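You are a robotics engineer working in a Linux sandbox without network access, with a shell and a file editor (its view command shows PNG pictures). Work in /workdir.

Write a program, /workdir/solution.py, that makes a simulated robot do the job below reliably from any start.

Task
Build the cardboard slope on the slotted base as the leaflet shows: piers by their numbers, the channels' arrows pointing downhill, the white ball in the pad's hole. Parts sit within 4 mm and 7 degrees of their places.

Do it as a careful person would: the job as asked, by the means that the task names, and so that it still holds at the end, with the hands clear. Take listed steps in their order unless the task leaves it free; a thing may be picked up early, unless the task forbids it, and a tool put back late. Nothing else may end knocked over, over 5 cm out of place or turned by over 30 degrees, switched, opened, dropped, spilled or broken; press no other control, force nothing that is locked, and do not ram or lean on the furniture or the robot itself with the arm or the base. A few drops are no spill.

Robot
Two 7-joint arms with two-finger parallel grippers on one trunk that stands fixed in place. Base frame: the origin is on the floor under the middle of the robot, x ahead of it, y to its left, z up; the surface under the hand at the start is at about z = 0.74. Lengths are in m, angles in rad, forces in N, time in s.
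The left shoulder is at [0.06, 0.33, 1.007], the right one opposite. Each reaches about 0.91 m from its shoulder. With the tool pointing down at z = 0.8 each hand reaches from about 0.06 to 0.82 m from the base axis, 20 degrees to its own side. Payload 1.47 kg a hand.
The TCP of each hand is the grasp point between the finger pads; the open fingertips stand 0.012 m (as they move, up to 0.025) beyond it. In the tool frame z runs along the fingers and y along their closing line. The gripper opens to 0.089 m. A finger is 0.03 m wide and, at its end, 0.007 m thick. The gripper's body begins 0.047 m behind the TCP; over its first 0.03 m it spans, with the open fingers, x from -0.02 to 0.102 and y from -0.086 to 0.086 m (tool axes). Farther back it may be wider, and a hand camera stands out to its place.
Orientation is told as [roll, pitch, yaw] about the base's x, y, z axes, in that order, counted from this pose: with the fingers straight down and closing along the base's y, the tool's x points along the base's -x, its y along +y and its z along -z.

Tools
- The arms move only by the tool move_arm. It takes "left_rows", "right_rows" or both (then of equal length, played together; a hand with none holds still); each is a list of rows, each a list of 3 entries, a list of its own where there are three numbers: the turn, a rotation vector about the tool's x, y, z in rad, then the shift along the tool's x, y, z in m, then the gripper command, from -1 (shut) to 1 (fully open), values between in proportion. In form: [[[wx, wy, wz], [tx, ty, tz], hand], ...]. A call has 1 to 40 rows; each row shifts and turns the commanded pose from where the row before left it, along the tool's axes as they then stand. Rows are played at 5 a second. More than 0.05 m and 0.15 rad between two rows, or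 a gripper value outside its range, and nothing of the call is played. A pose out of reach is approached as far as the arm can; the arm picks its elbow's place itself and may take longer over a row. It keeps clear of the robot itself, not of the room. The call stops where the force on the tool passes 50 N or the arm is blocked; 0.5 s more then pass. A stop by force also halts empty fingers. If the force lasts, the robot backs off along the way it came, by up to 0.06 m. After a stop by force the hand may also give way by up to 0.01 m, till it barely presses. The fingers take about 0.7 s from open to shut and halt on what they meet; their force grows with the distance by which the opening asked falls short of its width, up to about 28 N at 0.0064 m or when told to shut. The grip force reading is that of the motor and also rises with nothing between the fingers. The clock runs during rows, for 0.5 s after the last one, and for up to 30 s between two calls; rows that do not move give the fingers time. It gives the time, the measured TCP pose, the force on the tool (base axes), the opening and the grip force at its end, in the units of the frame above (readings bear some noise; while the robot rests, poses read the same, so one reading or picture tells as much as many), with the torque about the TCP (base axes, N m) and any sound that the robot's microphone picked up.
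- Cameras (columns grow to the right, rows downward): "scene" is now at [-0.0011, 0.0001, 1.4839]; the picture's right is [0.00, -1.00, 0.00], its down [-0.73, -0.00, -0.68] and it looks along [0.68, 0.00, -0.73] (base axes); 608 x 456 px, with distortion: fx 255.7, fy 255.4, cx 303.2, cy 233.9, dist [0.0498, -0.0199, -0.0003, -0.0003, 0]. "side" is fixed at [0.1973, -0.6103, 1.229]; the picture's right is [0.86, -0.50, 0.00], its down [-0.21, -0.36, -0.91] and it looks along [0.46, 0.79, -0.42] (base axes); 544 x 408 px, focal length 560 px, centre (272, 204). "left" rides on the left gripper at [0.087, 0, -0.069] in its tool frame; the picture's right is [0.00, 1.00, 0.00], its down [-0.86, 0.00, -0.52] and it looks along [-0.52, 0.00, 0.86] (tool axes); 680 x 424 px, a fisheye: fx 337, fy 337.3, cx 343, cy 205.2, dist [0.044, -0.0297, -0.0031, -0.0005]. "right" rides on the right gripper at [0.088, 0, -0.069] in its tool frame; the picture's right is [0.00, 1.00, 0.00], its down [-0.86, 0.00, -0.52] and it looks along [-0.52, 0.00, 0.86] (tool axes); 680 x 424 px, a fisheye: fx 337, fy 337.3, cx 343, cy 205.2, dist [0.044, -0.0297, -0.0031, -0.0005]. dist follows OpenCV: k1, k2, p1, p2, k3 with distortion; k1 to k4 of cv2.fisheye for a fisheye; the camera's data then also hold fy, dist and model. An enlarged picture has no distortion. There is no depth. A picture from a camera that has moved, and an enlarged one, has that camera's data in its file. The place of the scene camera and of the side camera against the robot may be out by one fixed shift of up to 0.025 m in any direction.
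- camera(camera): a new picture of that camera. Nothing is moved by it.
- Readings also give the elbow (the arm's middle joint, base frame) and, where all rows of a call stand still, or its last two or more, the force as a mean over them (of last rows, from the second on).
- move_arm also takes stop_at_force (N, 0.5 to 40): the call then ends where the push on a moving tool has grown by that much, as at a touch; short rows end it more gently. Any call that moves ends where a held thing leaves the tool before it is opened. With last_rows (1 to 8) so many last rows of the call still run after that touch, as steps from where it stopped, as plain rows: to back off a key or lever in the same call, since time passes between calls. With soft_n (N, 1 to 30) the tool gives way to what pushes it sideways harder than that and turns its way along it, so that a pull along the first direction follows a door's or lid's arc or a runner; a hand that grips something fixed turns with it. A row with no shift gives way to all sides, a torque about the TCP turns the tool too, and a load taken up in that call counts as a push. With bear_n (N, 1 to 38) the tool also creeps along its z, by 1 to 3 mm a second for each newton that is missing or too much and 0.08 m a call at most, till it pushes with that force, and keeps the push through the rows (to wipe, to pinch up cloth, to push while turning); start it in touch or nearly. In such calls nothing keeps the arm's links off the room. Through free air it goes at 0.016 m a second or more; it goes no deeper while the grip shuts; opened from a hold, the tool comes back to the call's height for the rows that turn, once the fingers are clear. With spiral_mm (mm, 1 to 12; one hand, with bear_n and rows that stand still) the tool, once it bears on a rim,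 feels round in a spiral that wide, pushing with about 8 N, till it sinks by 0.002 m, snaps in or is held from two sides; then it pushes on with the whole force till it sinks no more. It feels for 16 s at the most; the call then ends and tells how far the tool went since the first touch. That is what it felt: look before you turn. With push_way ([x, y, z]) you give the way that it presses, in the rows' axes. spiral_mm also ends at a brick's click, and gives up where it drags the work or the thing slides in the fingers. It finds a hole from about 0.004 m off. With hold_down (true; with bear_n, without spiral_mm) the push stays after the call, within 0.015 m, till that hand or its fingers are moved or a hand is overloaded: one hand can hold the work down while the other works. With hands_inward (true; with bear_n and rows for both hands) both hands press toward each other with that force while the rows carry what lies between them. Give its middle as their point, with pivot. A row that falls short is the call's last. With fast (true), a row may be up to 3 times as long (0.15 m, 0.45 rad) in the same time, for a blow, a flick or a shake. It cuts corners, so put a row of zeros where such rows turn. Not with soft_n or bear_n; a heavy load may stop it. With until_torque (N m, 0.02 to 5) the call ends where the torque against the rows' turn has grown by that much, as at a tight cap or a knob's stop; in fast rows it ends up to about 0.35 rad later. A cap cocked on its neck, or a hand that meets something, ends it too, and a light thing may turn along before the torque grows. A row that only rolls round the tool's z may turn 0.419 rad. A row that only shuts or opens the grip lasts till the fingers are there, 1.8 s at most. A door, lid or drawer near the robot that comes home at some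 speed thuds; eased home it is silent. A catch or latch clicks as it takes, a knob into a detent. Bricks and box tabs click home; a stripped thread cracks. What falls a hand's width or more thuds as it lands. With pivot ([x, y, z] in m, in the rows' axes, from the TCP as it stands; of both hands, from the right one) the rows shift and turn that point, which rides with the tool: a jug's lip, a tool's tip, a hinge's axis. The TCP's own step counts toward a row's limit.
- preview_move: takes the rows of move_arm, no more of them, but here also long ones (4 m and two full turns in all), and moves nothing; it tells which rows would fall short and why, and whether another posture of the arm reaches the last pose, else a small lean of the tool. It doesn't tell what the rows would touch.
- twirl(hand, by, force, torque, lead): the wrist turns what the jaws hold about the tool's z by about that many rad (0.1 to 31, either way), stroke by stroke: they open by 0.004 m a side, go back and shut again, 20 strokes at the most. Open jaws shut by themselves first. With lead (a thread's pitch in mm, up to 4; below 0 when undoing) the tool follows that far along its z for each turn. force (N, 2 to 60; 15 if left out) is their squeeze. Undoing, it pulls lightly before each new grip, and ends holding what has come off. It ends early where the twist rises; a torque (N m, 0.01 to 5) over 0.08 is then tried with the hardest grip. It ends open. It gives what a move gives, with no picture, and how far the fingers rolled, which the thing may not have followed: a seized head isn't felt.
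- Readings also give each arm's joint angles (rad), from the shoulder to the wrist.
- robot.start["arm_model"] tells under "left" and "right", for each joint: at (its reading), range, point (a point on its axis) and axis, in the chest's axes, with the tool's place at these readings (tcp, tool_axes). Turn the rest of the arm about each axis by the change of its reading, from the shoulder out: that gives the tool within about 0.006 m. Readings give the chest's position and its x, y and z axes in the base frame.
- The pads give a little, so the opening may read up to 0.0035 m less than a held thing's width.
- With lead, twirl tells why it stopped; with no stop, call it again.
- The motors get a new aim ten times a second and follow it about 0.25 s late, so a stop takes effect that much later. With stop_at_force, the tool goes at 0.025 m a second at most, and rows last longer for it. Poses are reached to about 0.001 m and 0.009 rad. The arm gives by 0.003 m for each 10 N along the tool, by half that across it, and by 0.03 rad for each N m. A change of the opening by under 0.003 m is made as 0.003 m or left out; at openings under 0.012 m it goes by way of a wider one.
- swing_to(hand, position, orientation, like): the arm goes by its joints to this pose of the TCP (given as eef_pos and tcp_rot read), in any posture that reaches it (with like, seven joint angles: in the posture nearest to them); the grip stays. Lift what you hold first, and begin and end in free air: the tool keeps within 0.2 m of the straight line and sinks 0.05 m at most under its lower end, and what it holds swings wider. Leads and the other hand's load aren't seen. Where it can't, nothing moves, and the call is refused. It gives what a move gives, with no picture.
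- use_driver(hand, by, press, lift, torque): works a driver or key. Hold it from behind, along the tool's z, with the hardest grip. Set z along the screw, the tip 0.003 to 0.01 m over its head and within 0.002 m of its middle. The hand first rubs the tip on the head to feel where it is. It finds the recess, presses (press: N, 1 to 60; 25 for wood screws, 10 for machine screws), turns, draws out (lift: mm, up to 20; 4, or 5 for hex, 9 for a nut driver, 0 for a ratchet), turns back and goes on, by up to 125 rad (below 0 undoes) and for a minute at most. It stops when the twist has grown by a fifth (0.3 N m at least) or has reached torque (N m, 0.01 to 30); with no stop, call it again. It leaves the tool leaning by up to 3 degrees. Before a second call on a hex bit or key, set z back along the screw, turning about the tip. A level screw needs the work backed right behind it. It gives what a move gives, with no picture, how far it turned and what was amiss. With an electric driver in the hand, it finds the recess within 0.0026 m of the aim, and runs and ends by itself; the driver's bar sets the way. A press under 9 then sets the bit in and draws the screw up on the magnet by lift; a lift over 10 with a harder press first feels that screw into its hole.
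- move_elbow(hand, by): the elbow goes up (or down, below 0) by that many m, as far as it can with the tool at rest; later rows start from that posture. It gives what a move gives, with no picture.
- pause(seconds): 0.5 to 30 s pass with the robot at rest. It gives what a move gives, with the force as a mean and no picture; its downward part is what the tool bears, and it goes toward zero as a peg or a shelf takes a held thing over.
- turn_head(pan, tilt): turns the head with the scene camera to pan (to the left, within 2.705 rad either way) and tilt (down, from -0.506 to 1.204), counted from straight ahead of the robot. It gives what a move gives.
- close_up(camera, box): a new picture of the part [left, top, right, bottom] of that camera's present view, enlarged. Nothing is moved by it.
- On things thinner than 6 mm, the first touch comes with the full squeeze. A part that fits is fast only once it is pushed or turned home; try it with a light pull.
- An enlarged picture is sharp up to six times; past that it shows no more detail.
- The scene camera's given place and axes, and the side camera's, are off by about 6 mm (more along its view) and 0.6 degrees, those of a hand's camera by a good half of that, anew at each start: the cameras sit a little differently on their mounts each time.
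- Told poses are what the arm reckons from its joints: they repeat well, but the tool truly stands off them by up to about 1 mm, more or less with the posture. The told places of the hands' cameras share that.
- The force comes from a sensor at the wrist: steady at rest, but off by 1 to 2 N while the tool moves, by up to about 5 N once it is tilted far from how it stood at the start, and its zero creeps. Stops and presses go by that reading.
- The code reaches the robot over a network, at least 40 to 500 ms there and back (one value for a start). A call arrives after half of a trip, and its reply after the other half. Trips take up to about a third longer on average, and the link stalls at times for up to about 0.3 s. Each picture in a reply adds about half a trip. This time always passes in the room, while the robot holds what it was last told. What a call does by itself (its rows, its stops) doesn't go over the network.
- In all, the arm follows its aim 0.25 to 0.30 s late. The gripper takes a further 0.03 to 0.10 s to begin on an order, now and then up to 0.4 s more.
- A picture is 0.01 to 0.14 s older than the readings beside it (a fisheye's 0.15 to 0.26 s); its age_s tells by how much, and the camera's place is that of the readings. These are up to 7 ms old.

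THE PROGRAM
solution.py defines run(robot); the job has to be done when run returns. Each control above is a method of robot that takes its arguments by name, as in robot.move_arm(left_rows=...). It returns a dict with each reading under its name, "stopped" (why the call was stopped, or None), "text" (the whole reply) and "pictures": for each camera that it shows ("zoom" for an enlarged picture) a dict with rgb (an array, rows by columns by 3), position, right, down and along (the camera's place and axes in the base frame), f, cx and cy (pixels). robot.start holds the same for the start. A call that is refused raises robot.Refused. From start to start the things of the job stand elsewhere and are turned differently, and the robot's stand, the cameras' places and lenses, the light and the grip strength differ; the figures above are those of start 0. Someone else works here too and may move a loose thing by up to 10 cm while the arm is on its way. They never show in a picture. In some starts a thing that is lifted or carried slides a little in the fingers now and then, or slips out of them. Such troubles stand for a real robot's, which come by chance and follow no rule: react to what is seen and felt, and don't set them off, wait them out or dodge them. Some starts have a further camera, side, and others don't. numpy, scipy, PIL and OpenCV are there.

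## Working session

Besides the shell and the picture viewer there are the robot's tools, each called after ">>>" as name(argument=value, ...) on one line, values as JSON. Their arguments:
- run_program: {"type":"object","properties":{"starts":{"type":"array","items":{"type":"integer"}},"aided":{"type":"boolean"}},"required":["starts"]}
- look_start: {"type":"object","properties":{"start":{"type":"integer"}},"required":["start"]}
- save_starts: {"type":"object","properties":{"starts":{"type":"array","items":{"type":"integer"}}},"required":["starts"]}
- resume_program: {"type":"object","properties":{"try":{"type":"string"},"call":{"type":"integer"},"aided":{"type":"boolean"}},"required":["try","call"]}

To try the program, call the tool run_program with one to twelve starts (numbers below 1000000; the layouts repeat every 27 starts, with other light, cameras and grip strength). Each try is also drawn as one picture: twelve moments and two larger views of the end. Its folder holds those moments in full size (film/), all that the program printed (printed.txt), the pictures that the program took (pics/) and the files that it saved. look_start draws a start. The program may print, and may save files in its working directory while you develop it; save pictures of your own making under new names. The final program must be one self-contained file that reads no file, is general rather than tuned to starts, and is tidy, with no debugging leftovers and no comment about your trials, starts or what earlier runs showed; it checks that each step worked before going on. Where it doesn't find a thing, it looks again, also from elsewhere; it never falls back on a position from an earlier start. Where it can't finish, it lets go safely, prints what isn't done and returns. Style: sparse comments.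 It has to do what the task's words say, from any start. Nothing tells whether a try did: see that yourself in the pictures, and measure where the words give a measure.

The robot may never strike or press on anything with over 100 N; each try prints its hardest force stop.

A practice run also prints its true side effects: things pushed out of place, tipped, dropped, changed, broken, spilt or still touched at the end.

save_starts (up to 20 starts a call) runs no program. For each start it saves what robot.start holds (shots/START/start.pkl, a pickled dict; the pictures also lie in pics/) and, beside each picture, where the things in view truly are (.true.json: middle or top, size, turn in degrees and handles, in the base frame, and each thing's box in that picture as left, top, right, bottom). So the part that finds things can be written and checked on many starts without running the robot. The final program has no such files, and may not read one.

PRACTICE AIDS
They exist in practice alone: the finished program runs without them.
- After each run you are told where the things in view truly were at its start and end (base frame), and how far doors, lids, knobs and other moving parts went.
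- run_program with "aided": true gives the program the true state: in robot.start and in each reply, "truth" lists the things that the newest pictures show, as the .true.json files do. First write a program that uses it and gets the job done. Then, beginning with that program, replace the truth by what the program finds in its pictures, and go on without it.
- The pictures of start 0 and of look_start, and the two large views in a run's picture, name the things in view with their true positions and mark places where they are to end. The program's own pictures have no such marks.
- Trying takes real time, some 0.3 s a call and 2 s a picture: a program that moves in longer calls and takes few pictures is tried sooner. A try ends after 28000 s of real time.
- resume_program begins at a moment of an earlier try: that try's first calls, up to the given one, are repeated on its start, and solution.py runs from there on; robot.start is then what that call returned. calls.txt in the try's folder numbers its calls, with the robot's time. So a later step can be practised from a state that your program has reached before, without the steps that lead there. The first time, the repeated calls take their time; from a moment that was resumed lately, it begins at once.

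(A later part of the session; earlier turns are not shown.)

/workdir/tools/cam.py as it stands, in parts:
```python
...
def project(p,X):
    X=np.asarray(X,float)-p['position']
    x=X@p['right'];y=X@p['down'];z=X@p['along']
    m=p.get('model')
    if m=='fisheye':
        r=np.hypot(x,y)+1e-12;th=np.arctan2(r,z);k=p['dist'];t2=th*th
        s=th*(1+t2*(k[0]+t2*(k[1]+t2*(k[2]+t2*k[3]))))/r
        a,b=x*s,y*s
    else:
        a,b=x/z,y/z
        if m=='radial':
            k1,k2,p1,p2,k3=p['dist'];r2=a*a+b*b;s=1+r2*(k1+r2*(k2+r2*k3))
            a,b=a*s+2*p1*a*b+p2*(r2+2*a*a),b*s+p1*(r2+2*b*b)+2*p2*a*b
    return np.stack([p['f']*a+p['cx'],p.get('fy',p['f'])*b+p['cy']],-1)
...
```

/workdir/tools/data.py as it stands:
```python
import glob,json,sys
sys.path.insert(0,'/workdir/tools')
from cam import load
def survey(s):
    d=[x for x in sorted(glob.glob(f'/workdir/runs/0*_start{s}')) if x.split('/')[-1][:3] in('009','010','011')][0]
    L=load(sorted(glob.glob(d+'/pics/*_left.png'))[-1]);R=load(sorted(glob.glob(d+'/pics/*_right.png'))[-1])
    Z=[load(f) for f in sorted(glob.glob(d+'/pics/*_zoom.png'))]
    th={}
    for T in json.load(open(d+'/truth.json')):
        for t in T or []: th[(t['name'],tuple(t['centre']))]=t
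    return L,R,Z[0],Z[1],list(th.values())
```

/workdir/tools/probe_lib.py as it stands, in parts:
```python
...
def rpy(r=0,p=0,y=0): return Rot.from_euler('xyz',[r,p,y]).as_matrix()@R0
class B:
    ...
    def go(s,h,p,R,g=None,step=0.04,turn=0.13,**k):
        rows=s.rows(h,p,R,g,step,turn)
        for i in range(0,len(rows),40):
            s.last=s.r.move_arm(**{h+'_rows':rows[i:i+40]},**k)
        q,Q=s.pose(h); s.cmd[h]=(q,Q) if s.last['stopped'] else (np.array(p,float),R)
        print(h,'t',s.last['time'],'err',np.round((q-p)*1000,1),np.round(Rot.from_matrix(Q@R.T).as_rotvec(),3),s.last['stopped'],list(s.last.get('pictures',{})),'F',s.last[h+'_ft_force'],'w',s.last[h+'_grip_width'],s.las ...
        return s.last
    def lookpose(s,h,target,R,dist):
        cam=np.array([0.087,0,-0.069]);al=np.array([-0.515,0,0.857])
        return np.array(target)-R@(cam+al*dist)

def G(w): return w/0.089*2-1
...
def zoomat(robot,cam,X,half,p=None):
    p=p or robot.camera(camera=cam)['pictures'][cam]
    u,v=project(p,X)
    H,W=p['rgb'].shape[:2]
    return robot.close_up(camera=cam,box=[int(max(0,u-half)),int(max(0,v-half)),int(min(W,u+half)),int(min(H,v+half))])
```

View /workdir/view/a.png

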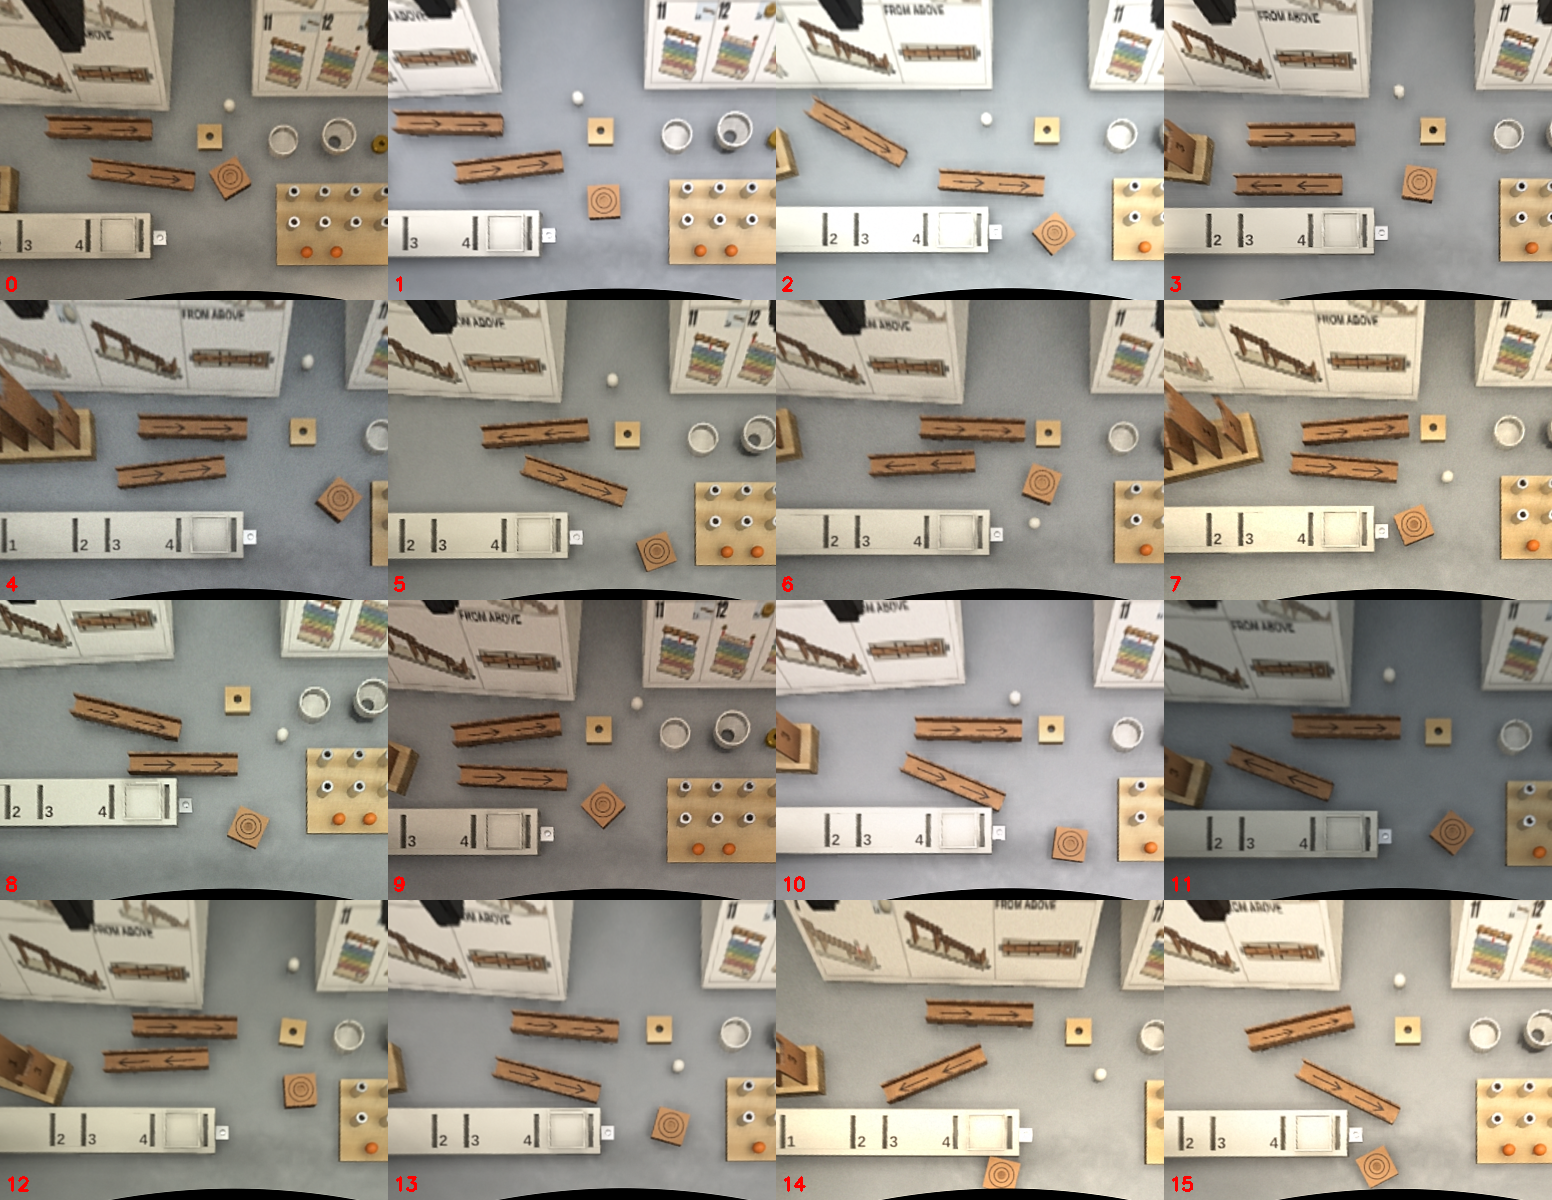

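View /workdir/view/b.png

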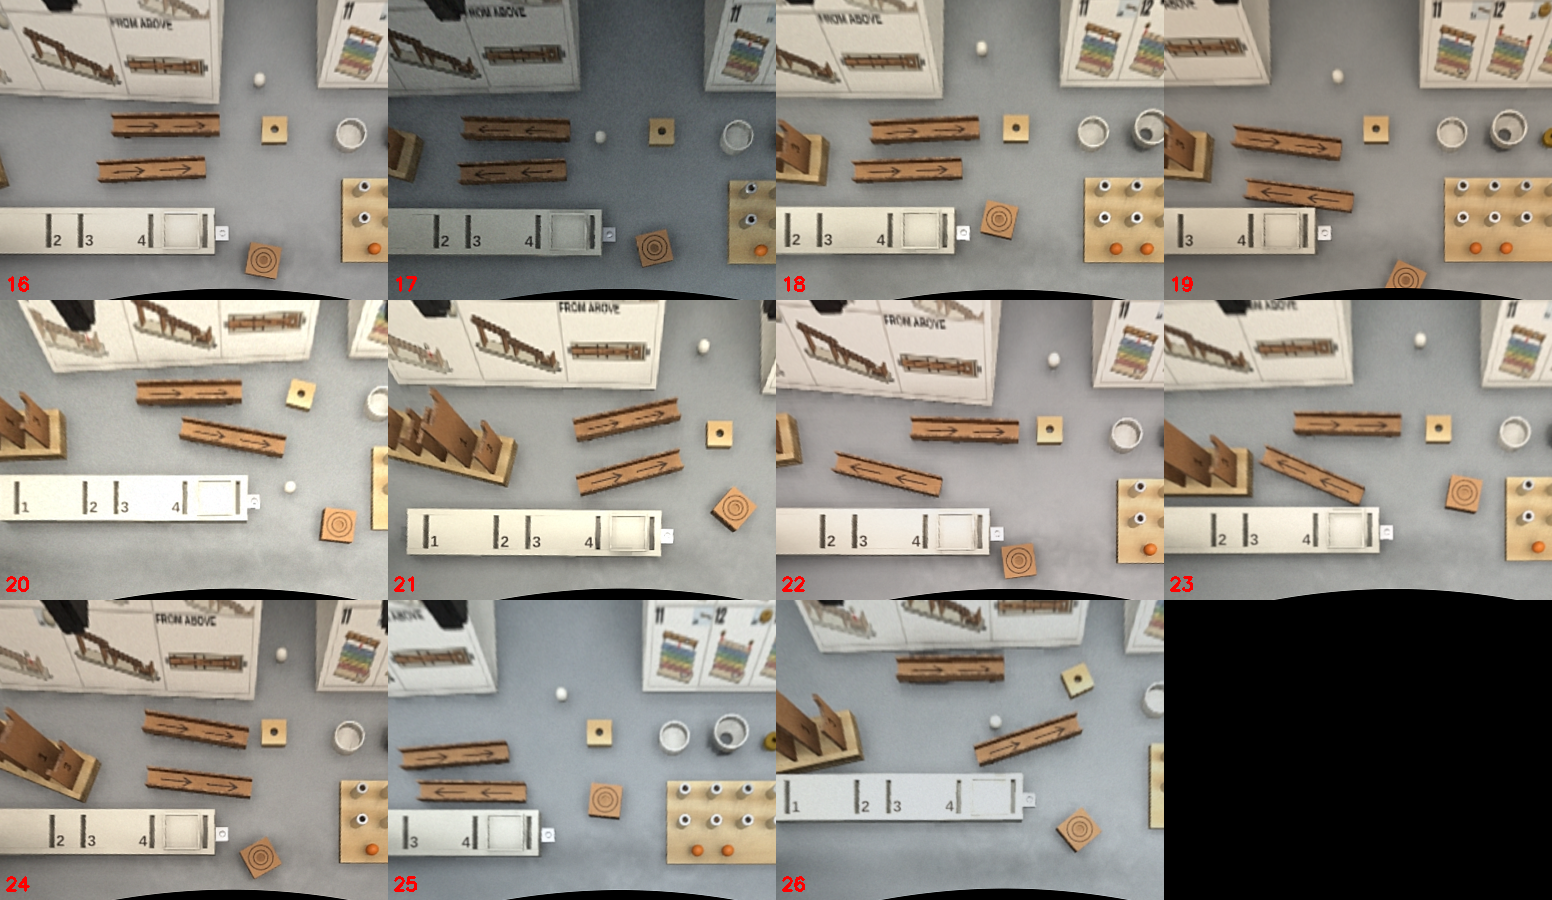

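```bash
mkdir -p /workdir/src; cd /workdir
cat > src/a_geom.py <<'E'
"""Builds the cardboard slope in the leaflet's order: piers, pad, backstop, channels, ball."""
import itertools

import cv2
import numpy as np
from scipy.spatial.transform import Rotation

MM = 0.001
DEG = np.pi / 180
TABLE = 0.74
UP = np.array([0.0, 0.0, 1.0])
POINTING_DOWN = np.diag([-1.0, 1.0, -1.0])
HANDS = ("left", "right")


def rot(vector):
    return Rotation.from_rotvec(vector).as_matrix()


def rotvec(matrix):
    return Rotation.from_matrix(matrix).as_rotvec()


def pose(place=(0, 0, 0), axes=None):
    out = np.eye(4)
    out[:3, 3] = place
    if axes is not None:
        out[:3, :3] = axes
    return out


def flat(x, y, yaw=0.0, z=TABLE):
    return pose((x, y, z), rot(UP * yaw))


def inverse(frame):
    return pose(-frame[:3, :3].T @ frame[:3, 3], frame[:3, :3].T)


def carry(frame, points):
    return np.asarray(points) @ frame[:3, :3].T + frame[:3, 3]


def nudged(frame, step):
    return frame @ pose(step[:3], rot(step[3:]))


def shifted(frame, by):
    return pose(by) @ frame


def difference(a, b):
    """The step, in a's axes, that leads from a to b."""
    between = inverse(a) @ b
    return np.r_[between[:3, 3], rotvec(between[:3, :3])]


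def unit(vectors):
    return vectors / (np.linalg.norm(vectors, axis=-1, keepdims=True) + 1e-12)


def yaw_of(frame):
    return np.arctan2(frame[1, 0], frame[0, 0])


def box(x, y, z):
    """A box from three ranges in mm; a single number stands for a range about zero."""
    return np.array([(-r, r) if np.isscalar(r) else sorted(r) for r in (x, y, z)], float).T * MM


def box_distance(points, boxes):
    beyond = np.maximum(boxes[:, 0] - points[..., None, :], points[..., None, :] - boxes[:, 1])
    return (np.linalg.norm(np.maximum(beyond, 0), axis=-1) + np.minimum(beyond.max(-1), 0)).min(-1)


def first_hit(origin, points, frame, boxes):
    """Where the rays from origin through the points enter the boxes: 1 is at the point."""
    back = inverse(frame)
    start = carry(back, origin)
    ways = (carry(back, points) - start)[:, None, :] + 1e-12
    low, high = (boxes[:, 0] - start) / ways, (boxes[:, 1] - start) / ways
    enter, leave = np.minimum(low, high).max(-1), np.maximum(low, high).min(-1)
    return np.where((enter < leave) & (enter > 0), enter, np.inf).min(-1)


def surface_points(boxes, spacing):
    points = []
    for low, high in boxes:
        ticks = [np.linspace(a, b, int(np.ceil((b - a) / spacing)) + 1) for a, b in zip(low, high)]
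        grid = np.stack(np.meshgrid(*ticks), -1).reshape(-1, 3)
        points.append(grid[(np.isclose(grid, low) | np.isclose(grid, high)).any(1)])
    return np.concatenate(points)


E
cat > src/b_shapes.py <<'E'
LIGHT, RED, YELLOW = range(3)


def stroke(a, b, darker, facing=UP, tone=LIGHT, spacing=3.0):
    """Samples of an edge from a to b (mm), as rows of place, tangent, darker side, face normal, tone."""
    a, b = np.array(a, float), np.array(b, float)
    count = max(2, int(np.linalg.norm(b - a) / spacing))
    along = (np.arange(count) + 1.0) / (count + 1)
    return [np.r_[(a + t * (b - a)) * MM, unit(b - a), darker, facing, tone] for t in along]


def rectangle(x, y, z, bright_inside, spacing=3.0):
    side = 1 if bright_inside else -1
    rows = []
    for k, sign in enumerate((-side, side)):
        rows += stroke((x[k], y[0], z), (x[k], y[1], z), (sign, 0, 0), spacing=spacing)
        rows += stroke((x[0], y[k], z), (x[1], y[k], z), (0, sign, 0), spacing=spacing)
    return rows


def circle(radius, z, bright_inside):
    rows = []
    for angle in np.arange(0, 2 * np.pi, 3.0 / radius):
        out = np.array([np.cos(angle), np.sin(angle), 0])
        darker = out if bright_inside else -out
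        rows.append(np.r_[(out * radius + UP * z) * MM, np.cross(UP, out), darker, UP, LIGHT])
    return rows


class Shape:
    """A part as boxes, with the edges that a camera can find on it."""

    def __init__(self, boxes, tone=None, marks=(), radius=None):
        self.boxes = np.array(boxes)
        self.tone = tone
        self.radius = radius
        self.marks = np.array(marks).reshape(-1, 13)
        self.rim = self._rim() if tone is not None else np.zeros((0, 12))
        self.low, self.high = self.boxes[:, 0].min(0), self.boxes[:, 1].max(0)
        self.middle = (self.low + self.high) / 2
        self.corners = np.array([list(itertools.product(*b.T)) for b in self.boxes])

    def _rim(self):
        rows = []
        for corners, axis in itertools.product(self.boxes, range(3)):
            i, j = (axis + 1) % 3, (axis + 2) % 3
            length = corners[1, axis] - corners[0, axis]
            count = max(2, int(length / (2.5 * MM)))
            for a, b, k in itertools.product((0, 1), (0, 1), range(count)):
                point = np.zeros(3)
                point[[i, j]] = corners[a, i], corners[b, j]
                point[axis] = corners[0, axis] + length * (k + 1) / (count + 1)
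                eye = np.eye(3)
                rows.append(np.r_[point, eye[axis], eye[i] * (2 * a - 1), eye[j] * (2 * b - 1)])
        rows = np.array(rows)
        for a, b in ((1, 1), (1, -1), (-1, 1)):
            beside = rows[:, :3] + 0.1 * MM * (a * rows[:, 6:9] + b * rows[:, 9:12])
            rows = rows[box_distance(beside, self.boxes) > 0]
        return rows

    def edges(self, eye):
        """Edge samples seen from eye (own axes): place, tangent, the side where the tone falls, tone."""
        if self.radius:
            sight = unit(eye)
            first = unit(np.cross(sight, (0.3, 0.5, 0.8)))
            angles = np.arange(36)[:, None] * 10 * DEG
            out = np.cos(angles) * first + np.sin(angles) * np.cross(sight, first)
            sine = self.radius / np.linalg.norm(eye)
            points = self.radius * (out * np.sqrt(1 - sine ** 2) + sight * sine)
            return np.c_[points, np.cross(sight, out), out, np.full(36, LIGHT)]
        marks = self.marks[((eye - self.marks[:, :3]) * self.marks[:, 9:12]).sum(1) > 0]
        sight = eye - self.rim[:, :3]
        rim = self.rim[((sight * self.rim[:, 6:9]).sum(1) > 0) != ((sight * self.rim[:, 9:12]).sum(1) > 0)]
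        outline = np.c_[rim[:, :6], rim[:, 6:9] + rim[:, 9:12], np.full(len(rim), self.tone or 0)]
        return np.r_[marks[:, [0, 1, 2, 3, 4, 5, 6, 7, 8, 12]], outline]


def card_shape(height, notch):
    if not notch:
        return Shape([box(3, 26, (0, height))], RED)
    ears = [box(3, (side * 17, side * 26), (height - notch, height)) for side in (-1, 1)]
    return Shape([box(3, 26, (0, height - notch))] + ears, RED)


# The base's x runs downhill. Measures are in mm.
DECK, SLOT_FLOOR = 18.0, 6.0
SLOTS = {"pier 1": -170.0, "pier 2": -59.5, "pier 3": -8.5, "pier 4": 102.0, "backstop": 189.0}
PAD_AT = 151.5
BASE_ENDS = (-200.0, 204.0)
HEIGHTS = {"pier 1": 104.0, "pier 2": 88.0, "pier 3": 61.0, "pier 4": 45.0, "backstop": 60.0}
NOTCH = 10.0
HOLDER_SLOTS = (-80.0, -40.0, 0.0, 40.0, 80.0)
BALL_RADIUS = 9.5

BASE = Shape(
    [box(BASE_ENDS, 36, (0, DECK)), box((BASE_ENDS[0] - 22, BASE_ENDS[1] + 22), 12, (0, 5))],
    marks=rectangle(BASE_ENDS, (-36, 36), DECK, True, 6.0)
    + [row for x in SLOTS.values() for row in rectangle((x - 4.2, x + 4.2), (-27.2, 27.2), DECK, False)])
HOLDER = Shape([box(100, 36, (0, DECK))], YELLOW)
CARDS = {name: card_shape(height, NOTCH * (name != "backstop")) for name, height in HEIGHTS.items()}
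CHANNEL = Shape([box(85, 15, (6, 9)), box(85, (12, 15), (9, 19)), box(85, (-15, -12), (9, 19)),
                 box((60, 70), 12, (0, 6)), box((-70, -60), 12, (0, 6))], RED)
PAD = Shape([box(25, 25, (0, 16))], RED)
BALL = Shape([box(7.5, 7.5, 7.5)], radius=BALL_RADIUS * MM)


def fingertip(opening):
    """How far the fingertips stand beyond the TCP."""
    return np.interp(opening, [0, 0.015, 0.03, 0.05, 0.07, 0.089], [24.6, 25.1, 24.7, 22.6, 18.7, 12.3]) * MM


def gripper_boxes(opening):
    tip, half = fingertip(opening) / MM, opening / 2 / MM
    elbow = np.interp(opening, [0, 0.022, 0.045, 0.089], [52, 60, 69, 86])
    boxes = []
    for side in (-1, 1):
        boxes += [box(16, (side * half, side * (half + 7)), (tip - 42, tip)),
                  box(10, (side * half, side * (half + 14)), (tip - 42, tip - 9)),
                  box(15, (side * max(half - 8, 0), side * (half + 17)), (-47, tip - 42)),
                  box(8, (side * half, side * (half + 32)), (-47, tip - 52)),
                  box(8, (side * half, side * elbow), (-85, tip - 60))]
    return np.array(boxes + [box((-22, 33), 54, (-110, -46)), box((-55, -22), 16, (-120, -72)),
                             box((-42, 42), 46, (-200, -110)), box((72, 105), 14, (-90, -56))])


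class Thing:
    """A shape at a pose. Play is how far a fit may move it along and about its own axes."""

    def __init__(self, name, shape, frame):
        self.name, self.shape, self.frame = name, shape, frame
        self.fit = 0.0

    @property
    def middle(self):
        return carry(self.frame, self.shape.middle)

    def at(self, frame):
        return Thing(self.name, self.shape, frame)


E
cat > src/c_vision.py <<'E'
def play(shift, turn):
    return np.r_[np.broadcast_to(shift, 3) * MM, np.broadcast_to(turn, 3) * DEG]


ON_TABLE = play((10, 10, 0), (0, 0, 10))
MOUNT_PLAY = play((4, 4, 6), 0.5)
POSE_PLAY = play(0.6, 0.1)


class Lens:
    """What is learnt about one camera: how it truly sits on its mount, and its colour cast."""

    def __init__(self):
        self.frame = np.eye(4)
        self.gains = None


class View:
    """A picture with its camera, as maps of lightness, redness and yellowness."""

    def __init__(self, picture, lens, screens=()):
        self.lens, self.screens = lens, screens
        axes = np.array([picture[key] for key in ("right", "down", "along")], float).T
        self.told = pose(picture["position"], Rotation.from_matrix(axes).as_matrix())
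        self.frame = np.eye(4)
        self.focal = np.array([picture["f"], picture.get("fy", picture["f"])])
        self.centre = np.array([picture["cx"], picture["cy"]]) - 0.5
        self.model, self.dist = picture.get("model"), picture.get("dist")
        rgb = cv2.GaussianBlur(np.asarray(picture["rgb"], np.float32), (0, 0), 0.7)
        self.size = np.array(rgb.shape[1::-1])
        if lens.gains is None:
            lit = rgb[(rgb.min(2) > 30) & (rgb.max(2) < 240)]
            lens.gains = 1 / np.median(lit / lit.mean(1, keepdims=True), 0)
        r, g, b = cv2.split((rgb * lens.gains).astype(np.float32))
        floor = 0.12 * np.percentile(g, 70)
        self.tones = [np.log((r + g + b) / 3 + floor), (r - g) / (r + g + floor), (g - b) / (g + b + floor)]
        self.rgb = picture["rgb"]  #DBG

    @property
    def camera(self):
        return self.told @ self.lens.frame @ self.frame

    @property
    def eye(self):
        return self.camera[:3, 3]

    def pixels(self, local):
        x, y, z = local[..., 0], local[..., 1], local[..., 2]
        if self.model == "fisheye":
            radius = np.hypot(x, y) + 1e-12
            angle = np.minimum(np.arctan2(radius, z), 1.4)
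            scale = angle * np.polyval(np.r_[self.dist[::-1], 1], angle ** 2) / radius
        else:
            scale = 1 / np.maximum(z, 1e-3)
            if self.model:
                square = np.minimum((x * x + y * y) * scale ** 2, 3)
                scale = scale * (1 + square * (self.dist[0] + square * self.dist[1]))
        return np.stack([x * scale, y * scale], -1) * self.focal + self.centre

    def project(self, points):
        return self.pixels(carry(inverse(self.camera), points))

    def holds(self, pixels, margin=2):
        inside = ((pixels > margin) & (pixels < self.size - 1 - margin)).all(-1)
        if self.model == "fisheye":
            inside &= np.linalg.norm((pixels - self.centre) / self.focal, axis=-1) < 1.0
        return inside

    def read(self, tone, pixels):
        where = pixels.reshape(len(pixels), -1, 2).astype(np.float32)
        values = cv2.remap(self.tones[tone], where, None, cv2.INTER_LINEAR, borderMode=cv2.BORDER_REPLICATE)
        return values.reshape(pixels.shape[:-1])

    def screened(self, points):
        """Which points the grippers hide."""
        hidden = np.zeros(len(points), bool)
        for frame, boxes in self.screens:
            hidden |= first_hit(self.eye, points, frame, boxes) < 1
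        return hidden


def visible_edges(view, thing, others):
    """The thing's edge samples that should show in the view, in its own axes."""
    eye, shape = view.eye, thing.shape
    rows = shape.edges(carry(inverse(thing.frame), eye))
    rows = rows[view.holds(view.project(carry(thing.frame, rows[:, :3])), 4)]
    if not len(rows):
        return rows
    points = carry(thing.frame, rows[:, :3])
    across = unit(np.cross(rows[:, 3:6] @ thing.frame[:3, :3].T, points - eye))
    across *= np.sign((across * (rows[:, 6:9] @ thing.frame[:3, :3].T)).sum(1))[:, None]
    outside, inside = points + 1.5 * MM * across, points - 1.5 * MM * across
    keep = ~(view.screened(outside) | view.screened(inside))
    coloured = rows[:, 9] != LIGHT
    if not shape.radius:
        keep &= first_hit(eye, points, thing.frame, shape.boxes) > 0.997
        keep &= ~(coloured & np.isfinite(first_hit(eye, outside, thing.frame, shape.boxes)))
    for other in others:
        if other.name == thing.name:
            continue
        outer = first_hit(eye, outside, other.frame, other.shape.boxes)
        keep &= (outer > 0.985) & (first_hit(eye, inside, other.frame, other.shape.boxes) > 0.985)
        if other.shape.tone in (RED, shape.tone):
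            keep &= ~(coloured & np.isfinite(outer))
    return rows[keep]


STEP_NEEDED = np.array([0.07, 0.035, 0.04])


class Match:
    """Edge samples of one thing in one view, and where the picture shows them."""

    def __init__(self, view, thing, rows, span):
        self.view, self.thing, self.points = view, thing, rows[:, :3]
        world, turn = carry(thing.frame, self.points), thing.frame[:3, :3].T
        pixels = view.project(world)
        tangent = unit(view.project(world + 1e-4 * rows[:, 3:6] @ turn) - pixels)
        normal = tangent[:, ::-1] * (1, -1)
        falling = view.project(world + 1e-4 * rows[:, 6:9] @ turn) - pixels
        self.normal = normal * np.sign((normal * falling).sum(1))[:, None]
        scale = view.focal[0] / np.linalg.norm(world - view.eye, axis=1)
        self.noise = np.maximum(0.35, 0.2 * MM * scale)
        step = np.maximum(0.5, span * scale / 10)
        offsets, aside = np.arange(-13, 14), np.linspace(-1, 1, 5)
        reach = np.maximum(1.0, 0.9 * MM * scale)
        grid = (pixels[:, None, None] + (step[:, None] * self.normal)[:, None, None] * offsets[:, None, None]
                + (reach[:, None] * tangent)[:, None, None] * aside[:, None])
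        tones = rows[:, 9].astype(int)
        profile = np.zeros(grid.shape[:2])
        for tone in set(tones):
            profile[tones == tone] = view.read(tone, grid[tones == tone]).mean(2)
        profile[tones == LIGHT] = np.exp(profile[tones == LIGHT] - profile[tones == LIGHT].mean(1, keepdims=True))
        drop = (profile[:, :-4] + profile[:, 1:-3] - profile[:, 3:-1] - profile[:, 4:]) / 2
        if thing.shape.radius:
            drop = np.maximum(drop, -0.6 * drop)
        inner = drop[:, 1:-1]
        peaks = (inner >= drop[:, :-2]) & (inner >= drop[:, 2:]) & (inner > STEP_NEEDED[tones, None])
        spread = (offsets[3:-3] * (step / np.maximum(span * scale, 1.5))[:, None]) ** 2
        best = (np.where(peaks, np.sqrt(np.abs(inner)), 0) * np.exp(-spread)).argmax(1)
        index = np.arange(len(best))
        before, peak, after = (drop[index, best + k] for k in range(3))
        fine = np.clip((before - after) / (2 * np.minimum(before - 2 * peak + after, -1e-6)), -0.5, 0.5)
        self.found = peaks[index, best]
        self.seen = pixels + ((best - 10 + fine) * step)[:, None] * self.normal
        self.slack = np.maximum(self.noise * 2, span * scale * 0.35)

    def errors(self):
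        return ((self.view.project(carry(self.thing.frame, self.points)) - self.seen) * self.normal).sum(1)

    def agreeing(self):
        return self.found & (np.abs(self.errors()) < 3 * self.noise)

    def slopes(self):
        """How the errors change with a step of the thing, and with one of the camera."""
        relative = inverse(self.view.camera) @ self.thing.frame
        local = carry(relative, self.points)
        here = self.view.pixels(local)
        pull = np.stack([((self.view.pixels(local + 1e-5 * axis) - here) * self.normal).sum(1) / 1e-5
                         for axis in np.eye(3)], 1)
        own = pull @ relative[:3, :3]
        return np.c_[own, np.cross(self.points, own)], -np.c_[pull, np.cross(local, pull)]


def fit(views, things, free, others=(), spans=(6, 4, 2.5, 1.5, 1.0)):
    """Moves the free things, views and lenses, each within its play, till the things' edges lie on the pictures'.

    Each thing's fit becomes the share of its visible edges that the pictures confirm."""
    slots = {key: slice(6 * k, 6 * k + 6) for k, key in enumerate(free)}
    origins = {key: key.frame.copy() for key in free}
    scale = np.concatenate(list(free.values()))
    names = {thing.name for thing in things}
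    scene = list(things) + [other for other in others if other.name not in names]
    matches = []
    for span in spans:
        matches = []
        for view, thing in itertools.product(views, things):
            rows = visible_edges(view, thing, scene)
            if len(rows) > 3:
                matches.append(Match(view, thing, rows, span * MM))
        for _ in range(3):
            moved = np.concatenate([difference(origins[key], key.frame) for key in free])
            normal, side = np.eye(len(scale)), -moved / np.where(scale > 0, scale, np.inf)
            for match in matches:
                errors = match.errors()
                weights = 0.25 * match.found / (match.noise * (1 + (errors / match.slack) ** 2)) ** 2
                by_thing, by_camera = match.slopes()
                rows = np.zeros((len(errors), len(scale)))
                for key, part in ((match.thing, by_thing), (match.view, by_camera), (match.view.lens, by_camera)):
                    if key in slots:
                        rows[:, slots[key]] = part
                rows *= scale
                normal += rows.T @ (rows * weights[:, None])
                side -= rows.T @ (weights * errors)
            step = np.linalg.solve(normal, side) * scale
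            for key in free:
                key.frame = nudged(key.frame, step[slots[key]])
    for thing in things:
        verdicts = [match.agreeing() for match in matches if match.thing is thing]
        verdicts = np.concatenate(verdicts) if verdicts else np.zeros(0)
        thing.fit = verdicts.sum() / max(len(verdicts), 20)
    return matches


E
cat > tools/build.py <<'E'
import glob,sys,re
def source(final=False,upto='zz'):
    out=''
    for f in sorted(glob.glob('/workdir/src/*.py')):
        name=f.split('/')[-1]
        if name>upto or (final and 'dbg' in name): continue
        out+=open(f).read()
    if final: out=''.join(l for l in out.splitlines(True) if '#DBG' not in l)
    return out.rstrip('\n')+'\n'
if __name__=='__main__':
    open('/workdir/solution.py','w').write(source('final' in sys.argv))
    open('/workdir/tools/lib.py','w').write(source())
E
cat > tools/draw.py <<'E'
import numpy as np, cv2
from lib import *
def overlay(view,matches,scale=1,crop=None):
    im=np.ascontiguousarray(view.rgb).copy()
    im=(255*(im/max(np.percentile(im,99),60)).clip(0,1)**0.8).astype(np.uint8)
    if scale!=1: im=cv2.resize(im,None,fx=scale,fy=scale,interpolation=cv2.INTER_CUBIC)
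    for m in matches:
        if m.view is not view: continue
        px=(view.project(carry(m.thing.frame,m.points))+0.5)*scale-0.5
        for p,a in zip(px,m.agreeing()):
            cv2.circle(im,(int(p[0]*16),int(p[1]*16)),14,(0,255,0) if a else (255,0,255),-1,cv2.LINE_AA,4)
    if crop: im=im[int(crop[1]*scale):int(crop[3]*scale),int(crop[0]*scale):int(crop[2]*scale)]
    return im
E
python3 tools/build.py; cat > solution.py <<'E'
import sys,time,pickle,json; sys.path.insert(0,'/workdir/tools')
import probe_lib
from probe_lib import *
d=np.radians
def run(robot):
    log=open('log.txt','w'); probe_lib.print=lambda *a:print(*a,file=log,flush=True)
    b=B(robot); P=[]
    def snap(h,X,half,tag):
        p=robot.camera(camera=h)['pictures'][h]
        r=zoomat(robot,h,X,half,p)
        P.append((tag,h,p,r['pictures']['zoom'],{k:(b.pose(k),b.last[k+'_grip_width']) for k in ('left','right')}))
        pickle.dump(P,open('views.pkl','wb'))
    like=[0.3,0.04,0,1.64,0,1.38,-2.87]
    for h,y in (('right',-0.2),('left',0.2)):
        b.last=robot.swing_to(hand=h,position=[0.55,y,1.1],orientation=[0,d(-5),0],like=like); b.cmd[h]=(np.array([0.55,y,1.1]),rpy(0,d(-5),0))
        print(b.last['time'],b.last[h+'_joint angles'],b.last[h+'_eef_pos'],b.last[h+'_tcp_rot'],b.last[h+'_elbow'])
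    b.go('right',[0.5,-0.33,1.1],rpy())
    for y,yaw,dist in ((0.24,0,0.22),(0.05,0,0.22),(0.0,0,0.16),(0.05,90,0.25),(0.2,90,0.25),(0.14,170,0.3),(0.14,45,0.3)):
        R=rpy(0,0,d(yaw)); X=[0.56,y,0.758]
        p=b.lookpose('left',X,R,dist)
        if yaw==170: p[2]=max(p[2],0.97); p[0]=0.53
        b.go('left',p,R); snap('left',X,180,'base')
    b.go('left',[0.5,0.36,1.1],rpy())
    for y,yaw,dist in ((0.02,0,0.2),(0.2,0,0.25),(0.1,-90,0.25),(0.14,-45,0.3)):
        R=rpy(0,0,d(yaw)); X=[0.56,y,0.758]
        b.go('right',b.lookpose('right',X,R,dist),R); snap('right',X,180,'base')
    R=rpy(0,0,0);X=[0.654,-0.199,0.756]
    b.go('right',b.lookpose('right',X,R,0.2),R); snap('right',X,70,'pad')
    b.go('right',[0.7,-0.199,0.86],R); snap('right',X,70,'pad')
    b.go('right',[0.7,-0.06,0.92],R); snap('right',[0.66,-0.055,0.75],150,'channel')
    b.go('right',[0.56,-0.1,0.95],R)
    R=rpy(0,0,d(-2))
    b.go('left',[0.638,0.217,0.92],R,g=G(0.022)); snap('left',[0.638,0.217,0.8],150,'hover')
    b.go('left',[0.638,0.217,0.835],R,step=0.02,stop_at_force=6)
    b.go('left',[0.638,0.217,0.835],R,g=G(0.002))
    b.go('left',[0.638,0.217,0.88],R,step=0.02)
    b.go('left',[0.55,0.217,0.88],R,step=0.02)
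    b.go('left',[0.559,0.31,0.86],rpy(),step=0.02)
    snap('left',[0.559,0.31,0.82],150,'held')
    b.go('right',[0.60,0.03,0.88],rpy(d(20),0,0))
    snap('right',[0.559,0.31,0.81],80,'held')
E
```

```text
(no output)
```

>>> run_program(starts=[0])

```text
start 0: the program ran to its end; ended at 98 s after 60 calls; force stops 0; side effects: slope pier1 is still touched; picture: runs/012_start0/film.png
truly, at the start (base frame, m): card pier middle [0.638, 0.217, 0.798], turned -92.0 degrees; card pier middle [0.643, 0.337, 0.79], turned -92.0 degrees; card pier middle [0.637, 0.177, 0.776], turned -92.0 degrees; card pier middle [0.641, 0.297, 0.769], turned -92.0 degrees; card backstop middle [0.64, 0.257, 0.776], turned -92.0 degrees; card channel middle [0.66, -0.055, 0.749], turned -97.0 degrees; card channel middle [0.736, 0.015, 0.749], turned -92.0 degrees; target pad middle [0.654, -0.199, 0.748], turned 31.0 degrees; white ball middle [0.773, -0.197, 0.749], turned -22.0 degrees; pier holder middle [0.64, 0.257, 0.749], turned -92.0 degrees; orange ball middle [0.532, -0.322, 0.755], turned 90.0 degrees; metal spacer middle [0.576, -0.298, 0.76], turned -90.0 degrees
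truly, at the end (base frame, m): card pier middle [0.56, 0.308, 0.823], turned -90.0 degrees; card pier middle [0.643, 0.336, 0.79], turned -92.0 degrees; card pier middle [0.636, 0.177, 0.776], turned -92.0 degrees; card pier middle [0.641, 0.297, 0.769], turned -92.0 degrees; card backstop middle [0.64, 0.257, 0.776], turned -92.0 degrees; card channel middle [0.66, -0.055, 0.749], turned -97.0 degrees; card channel middle [0.736, 0.015, 0.749], turned -92.0 degrees; target pad middle [0.654, -0.199, 0.748], turned 31.0 degrees; white ball middle [0.773, -0.197, 0.749], turned -22.0 degrees; pier holder middle [0.64, 0.257, 0.749], turned -92.0 degrees; ball rest middle [0.724, -0.165, 0.745], turned -90.0 degrees; cardboard slope leaflet middle [0.876, 0.109, 0.873], turned -93.0 degrees; metal spacer middle [0.624, -0.298, 0.76], turned -90.0 degrees; metal spacer middle [0.576, -0.298, 0.76], turned -90.0 degrees; catch dish middle [0.714, -0.285, 0.748], turned -90.0 degrees; orange ball middle [0.532, -0.322, 0.755], turned 90.0 degrees
1.5 [0.496, 0.035, -0.237, 1.641, -0.01, 1.384, -2.875] [0.5504, -0.2012, 1.0997] [0.004, -0.084, -0.005] [0.12, -0.3121, 1.298]
3.9 [0.412, 0.031, -0.143, 1.648, -0.024, 1.377, -2.868] [0.5503, 0.1999, 1.0996] [0.004, -0.091, 0.0] [0.119, 0.3121, 1.2979]
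```

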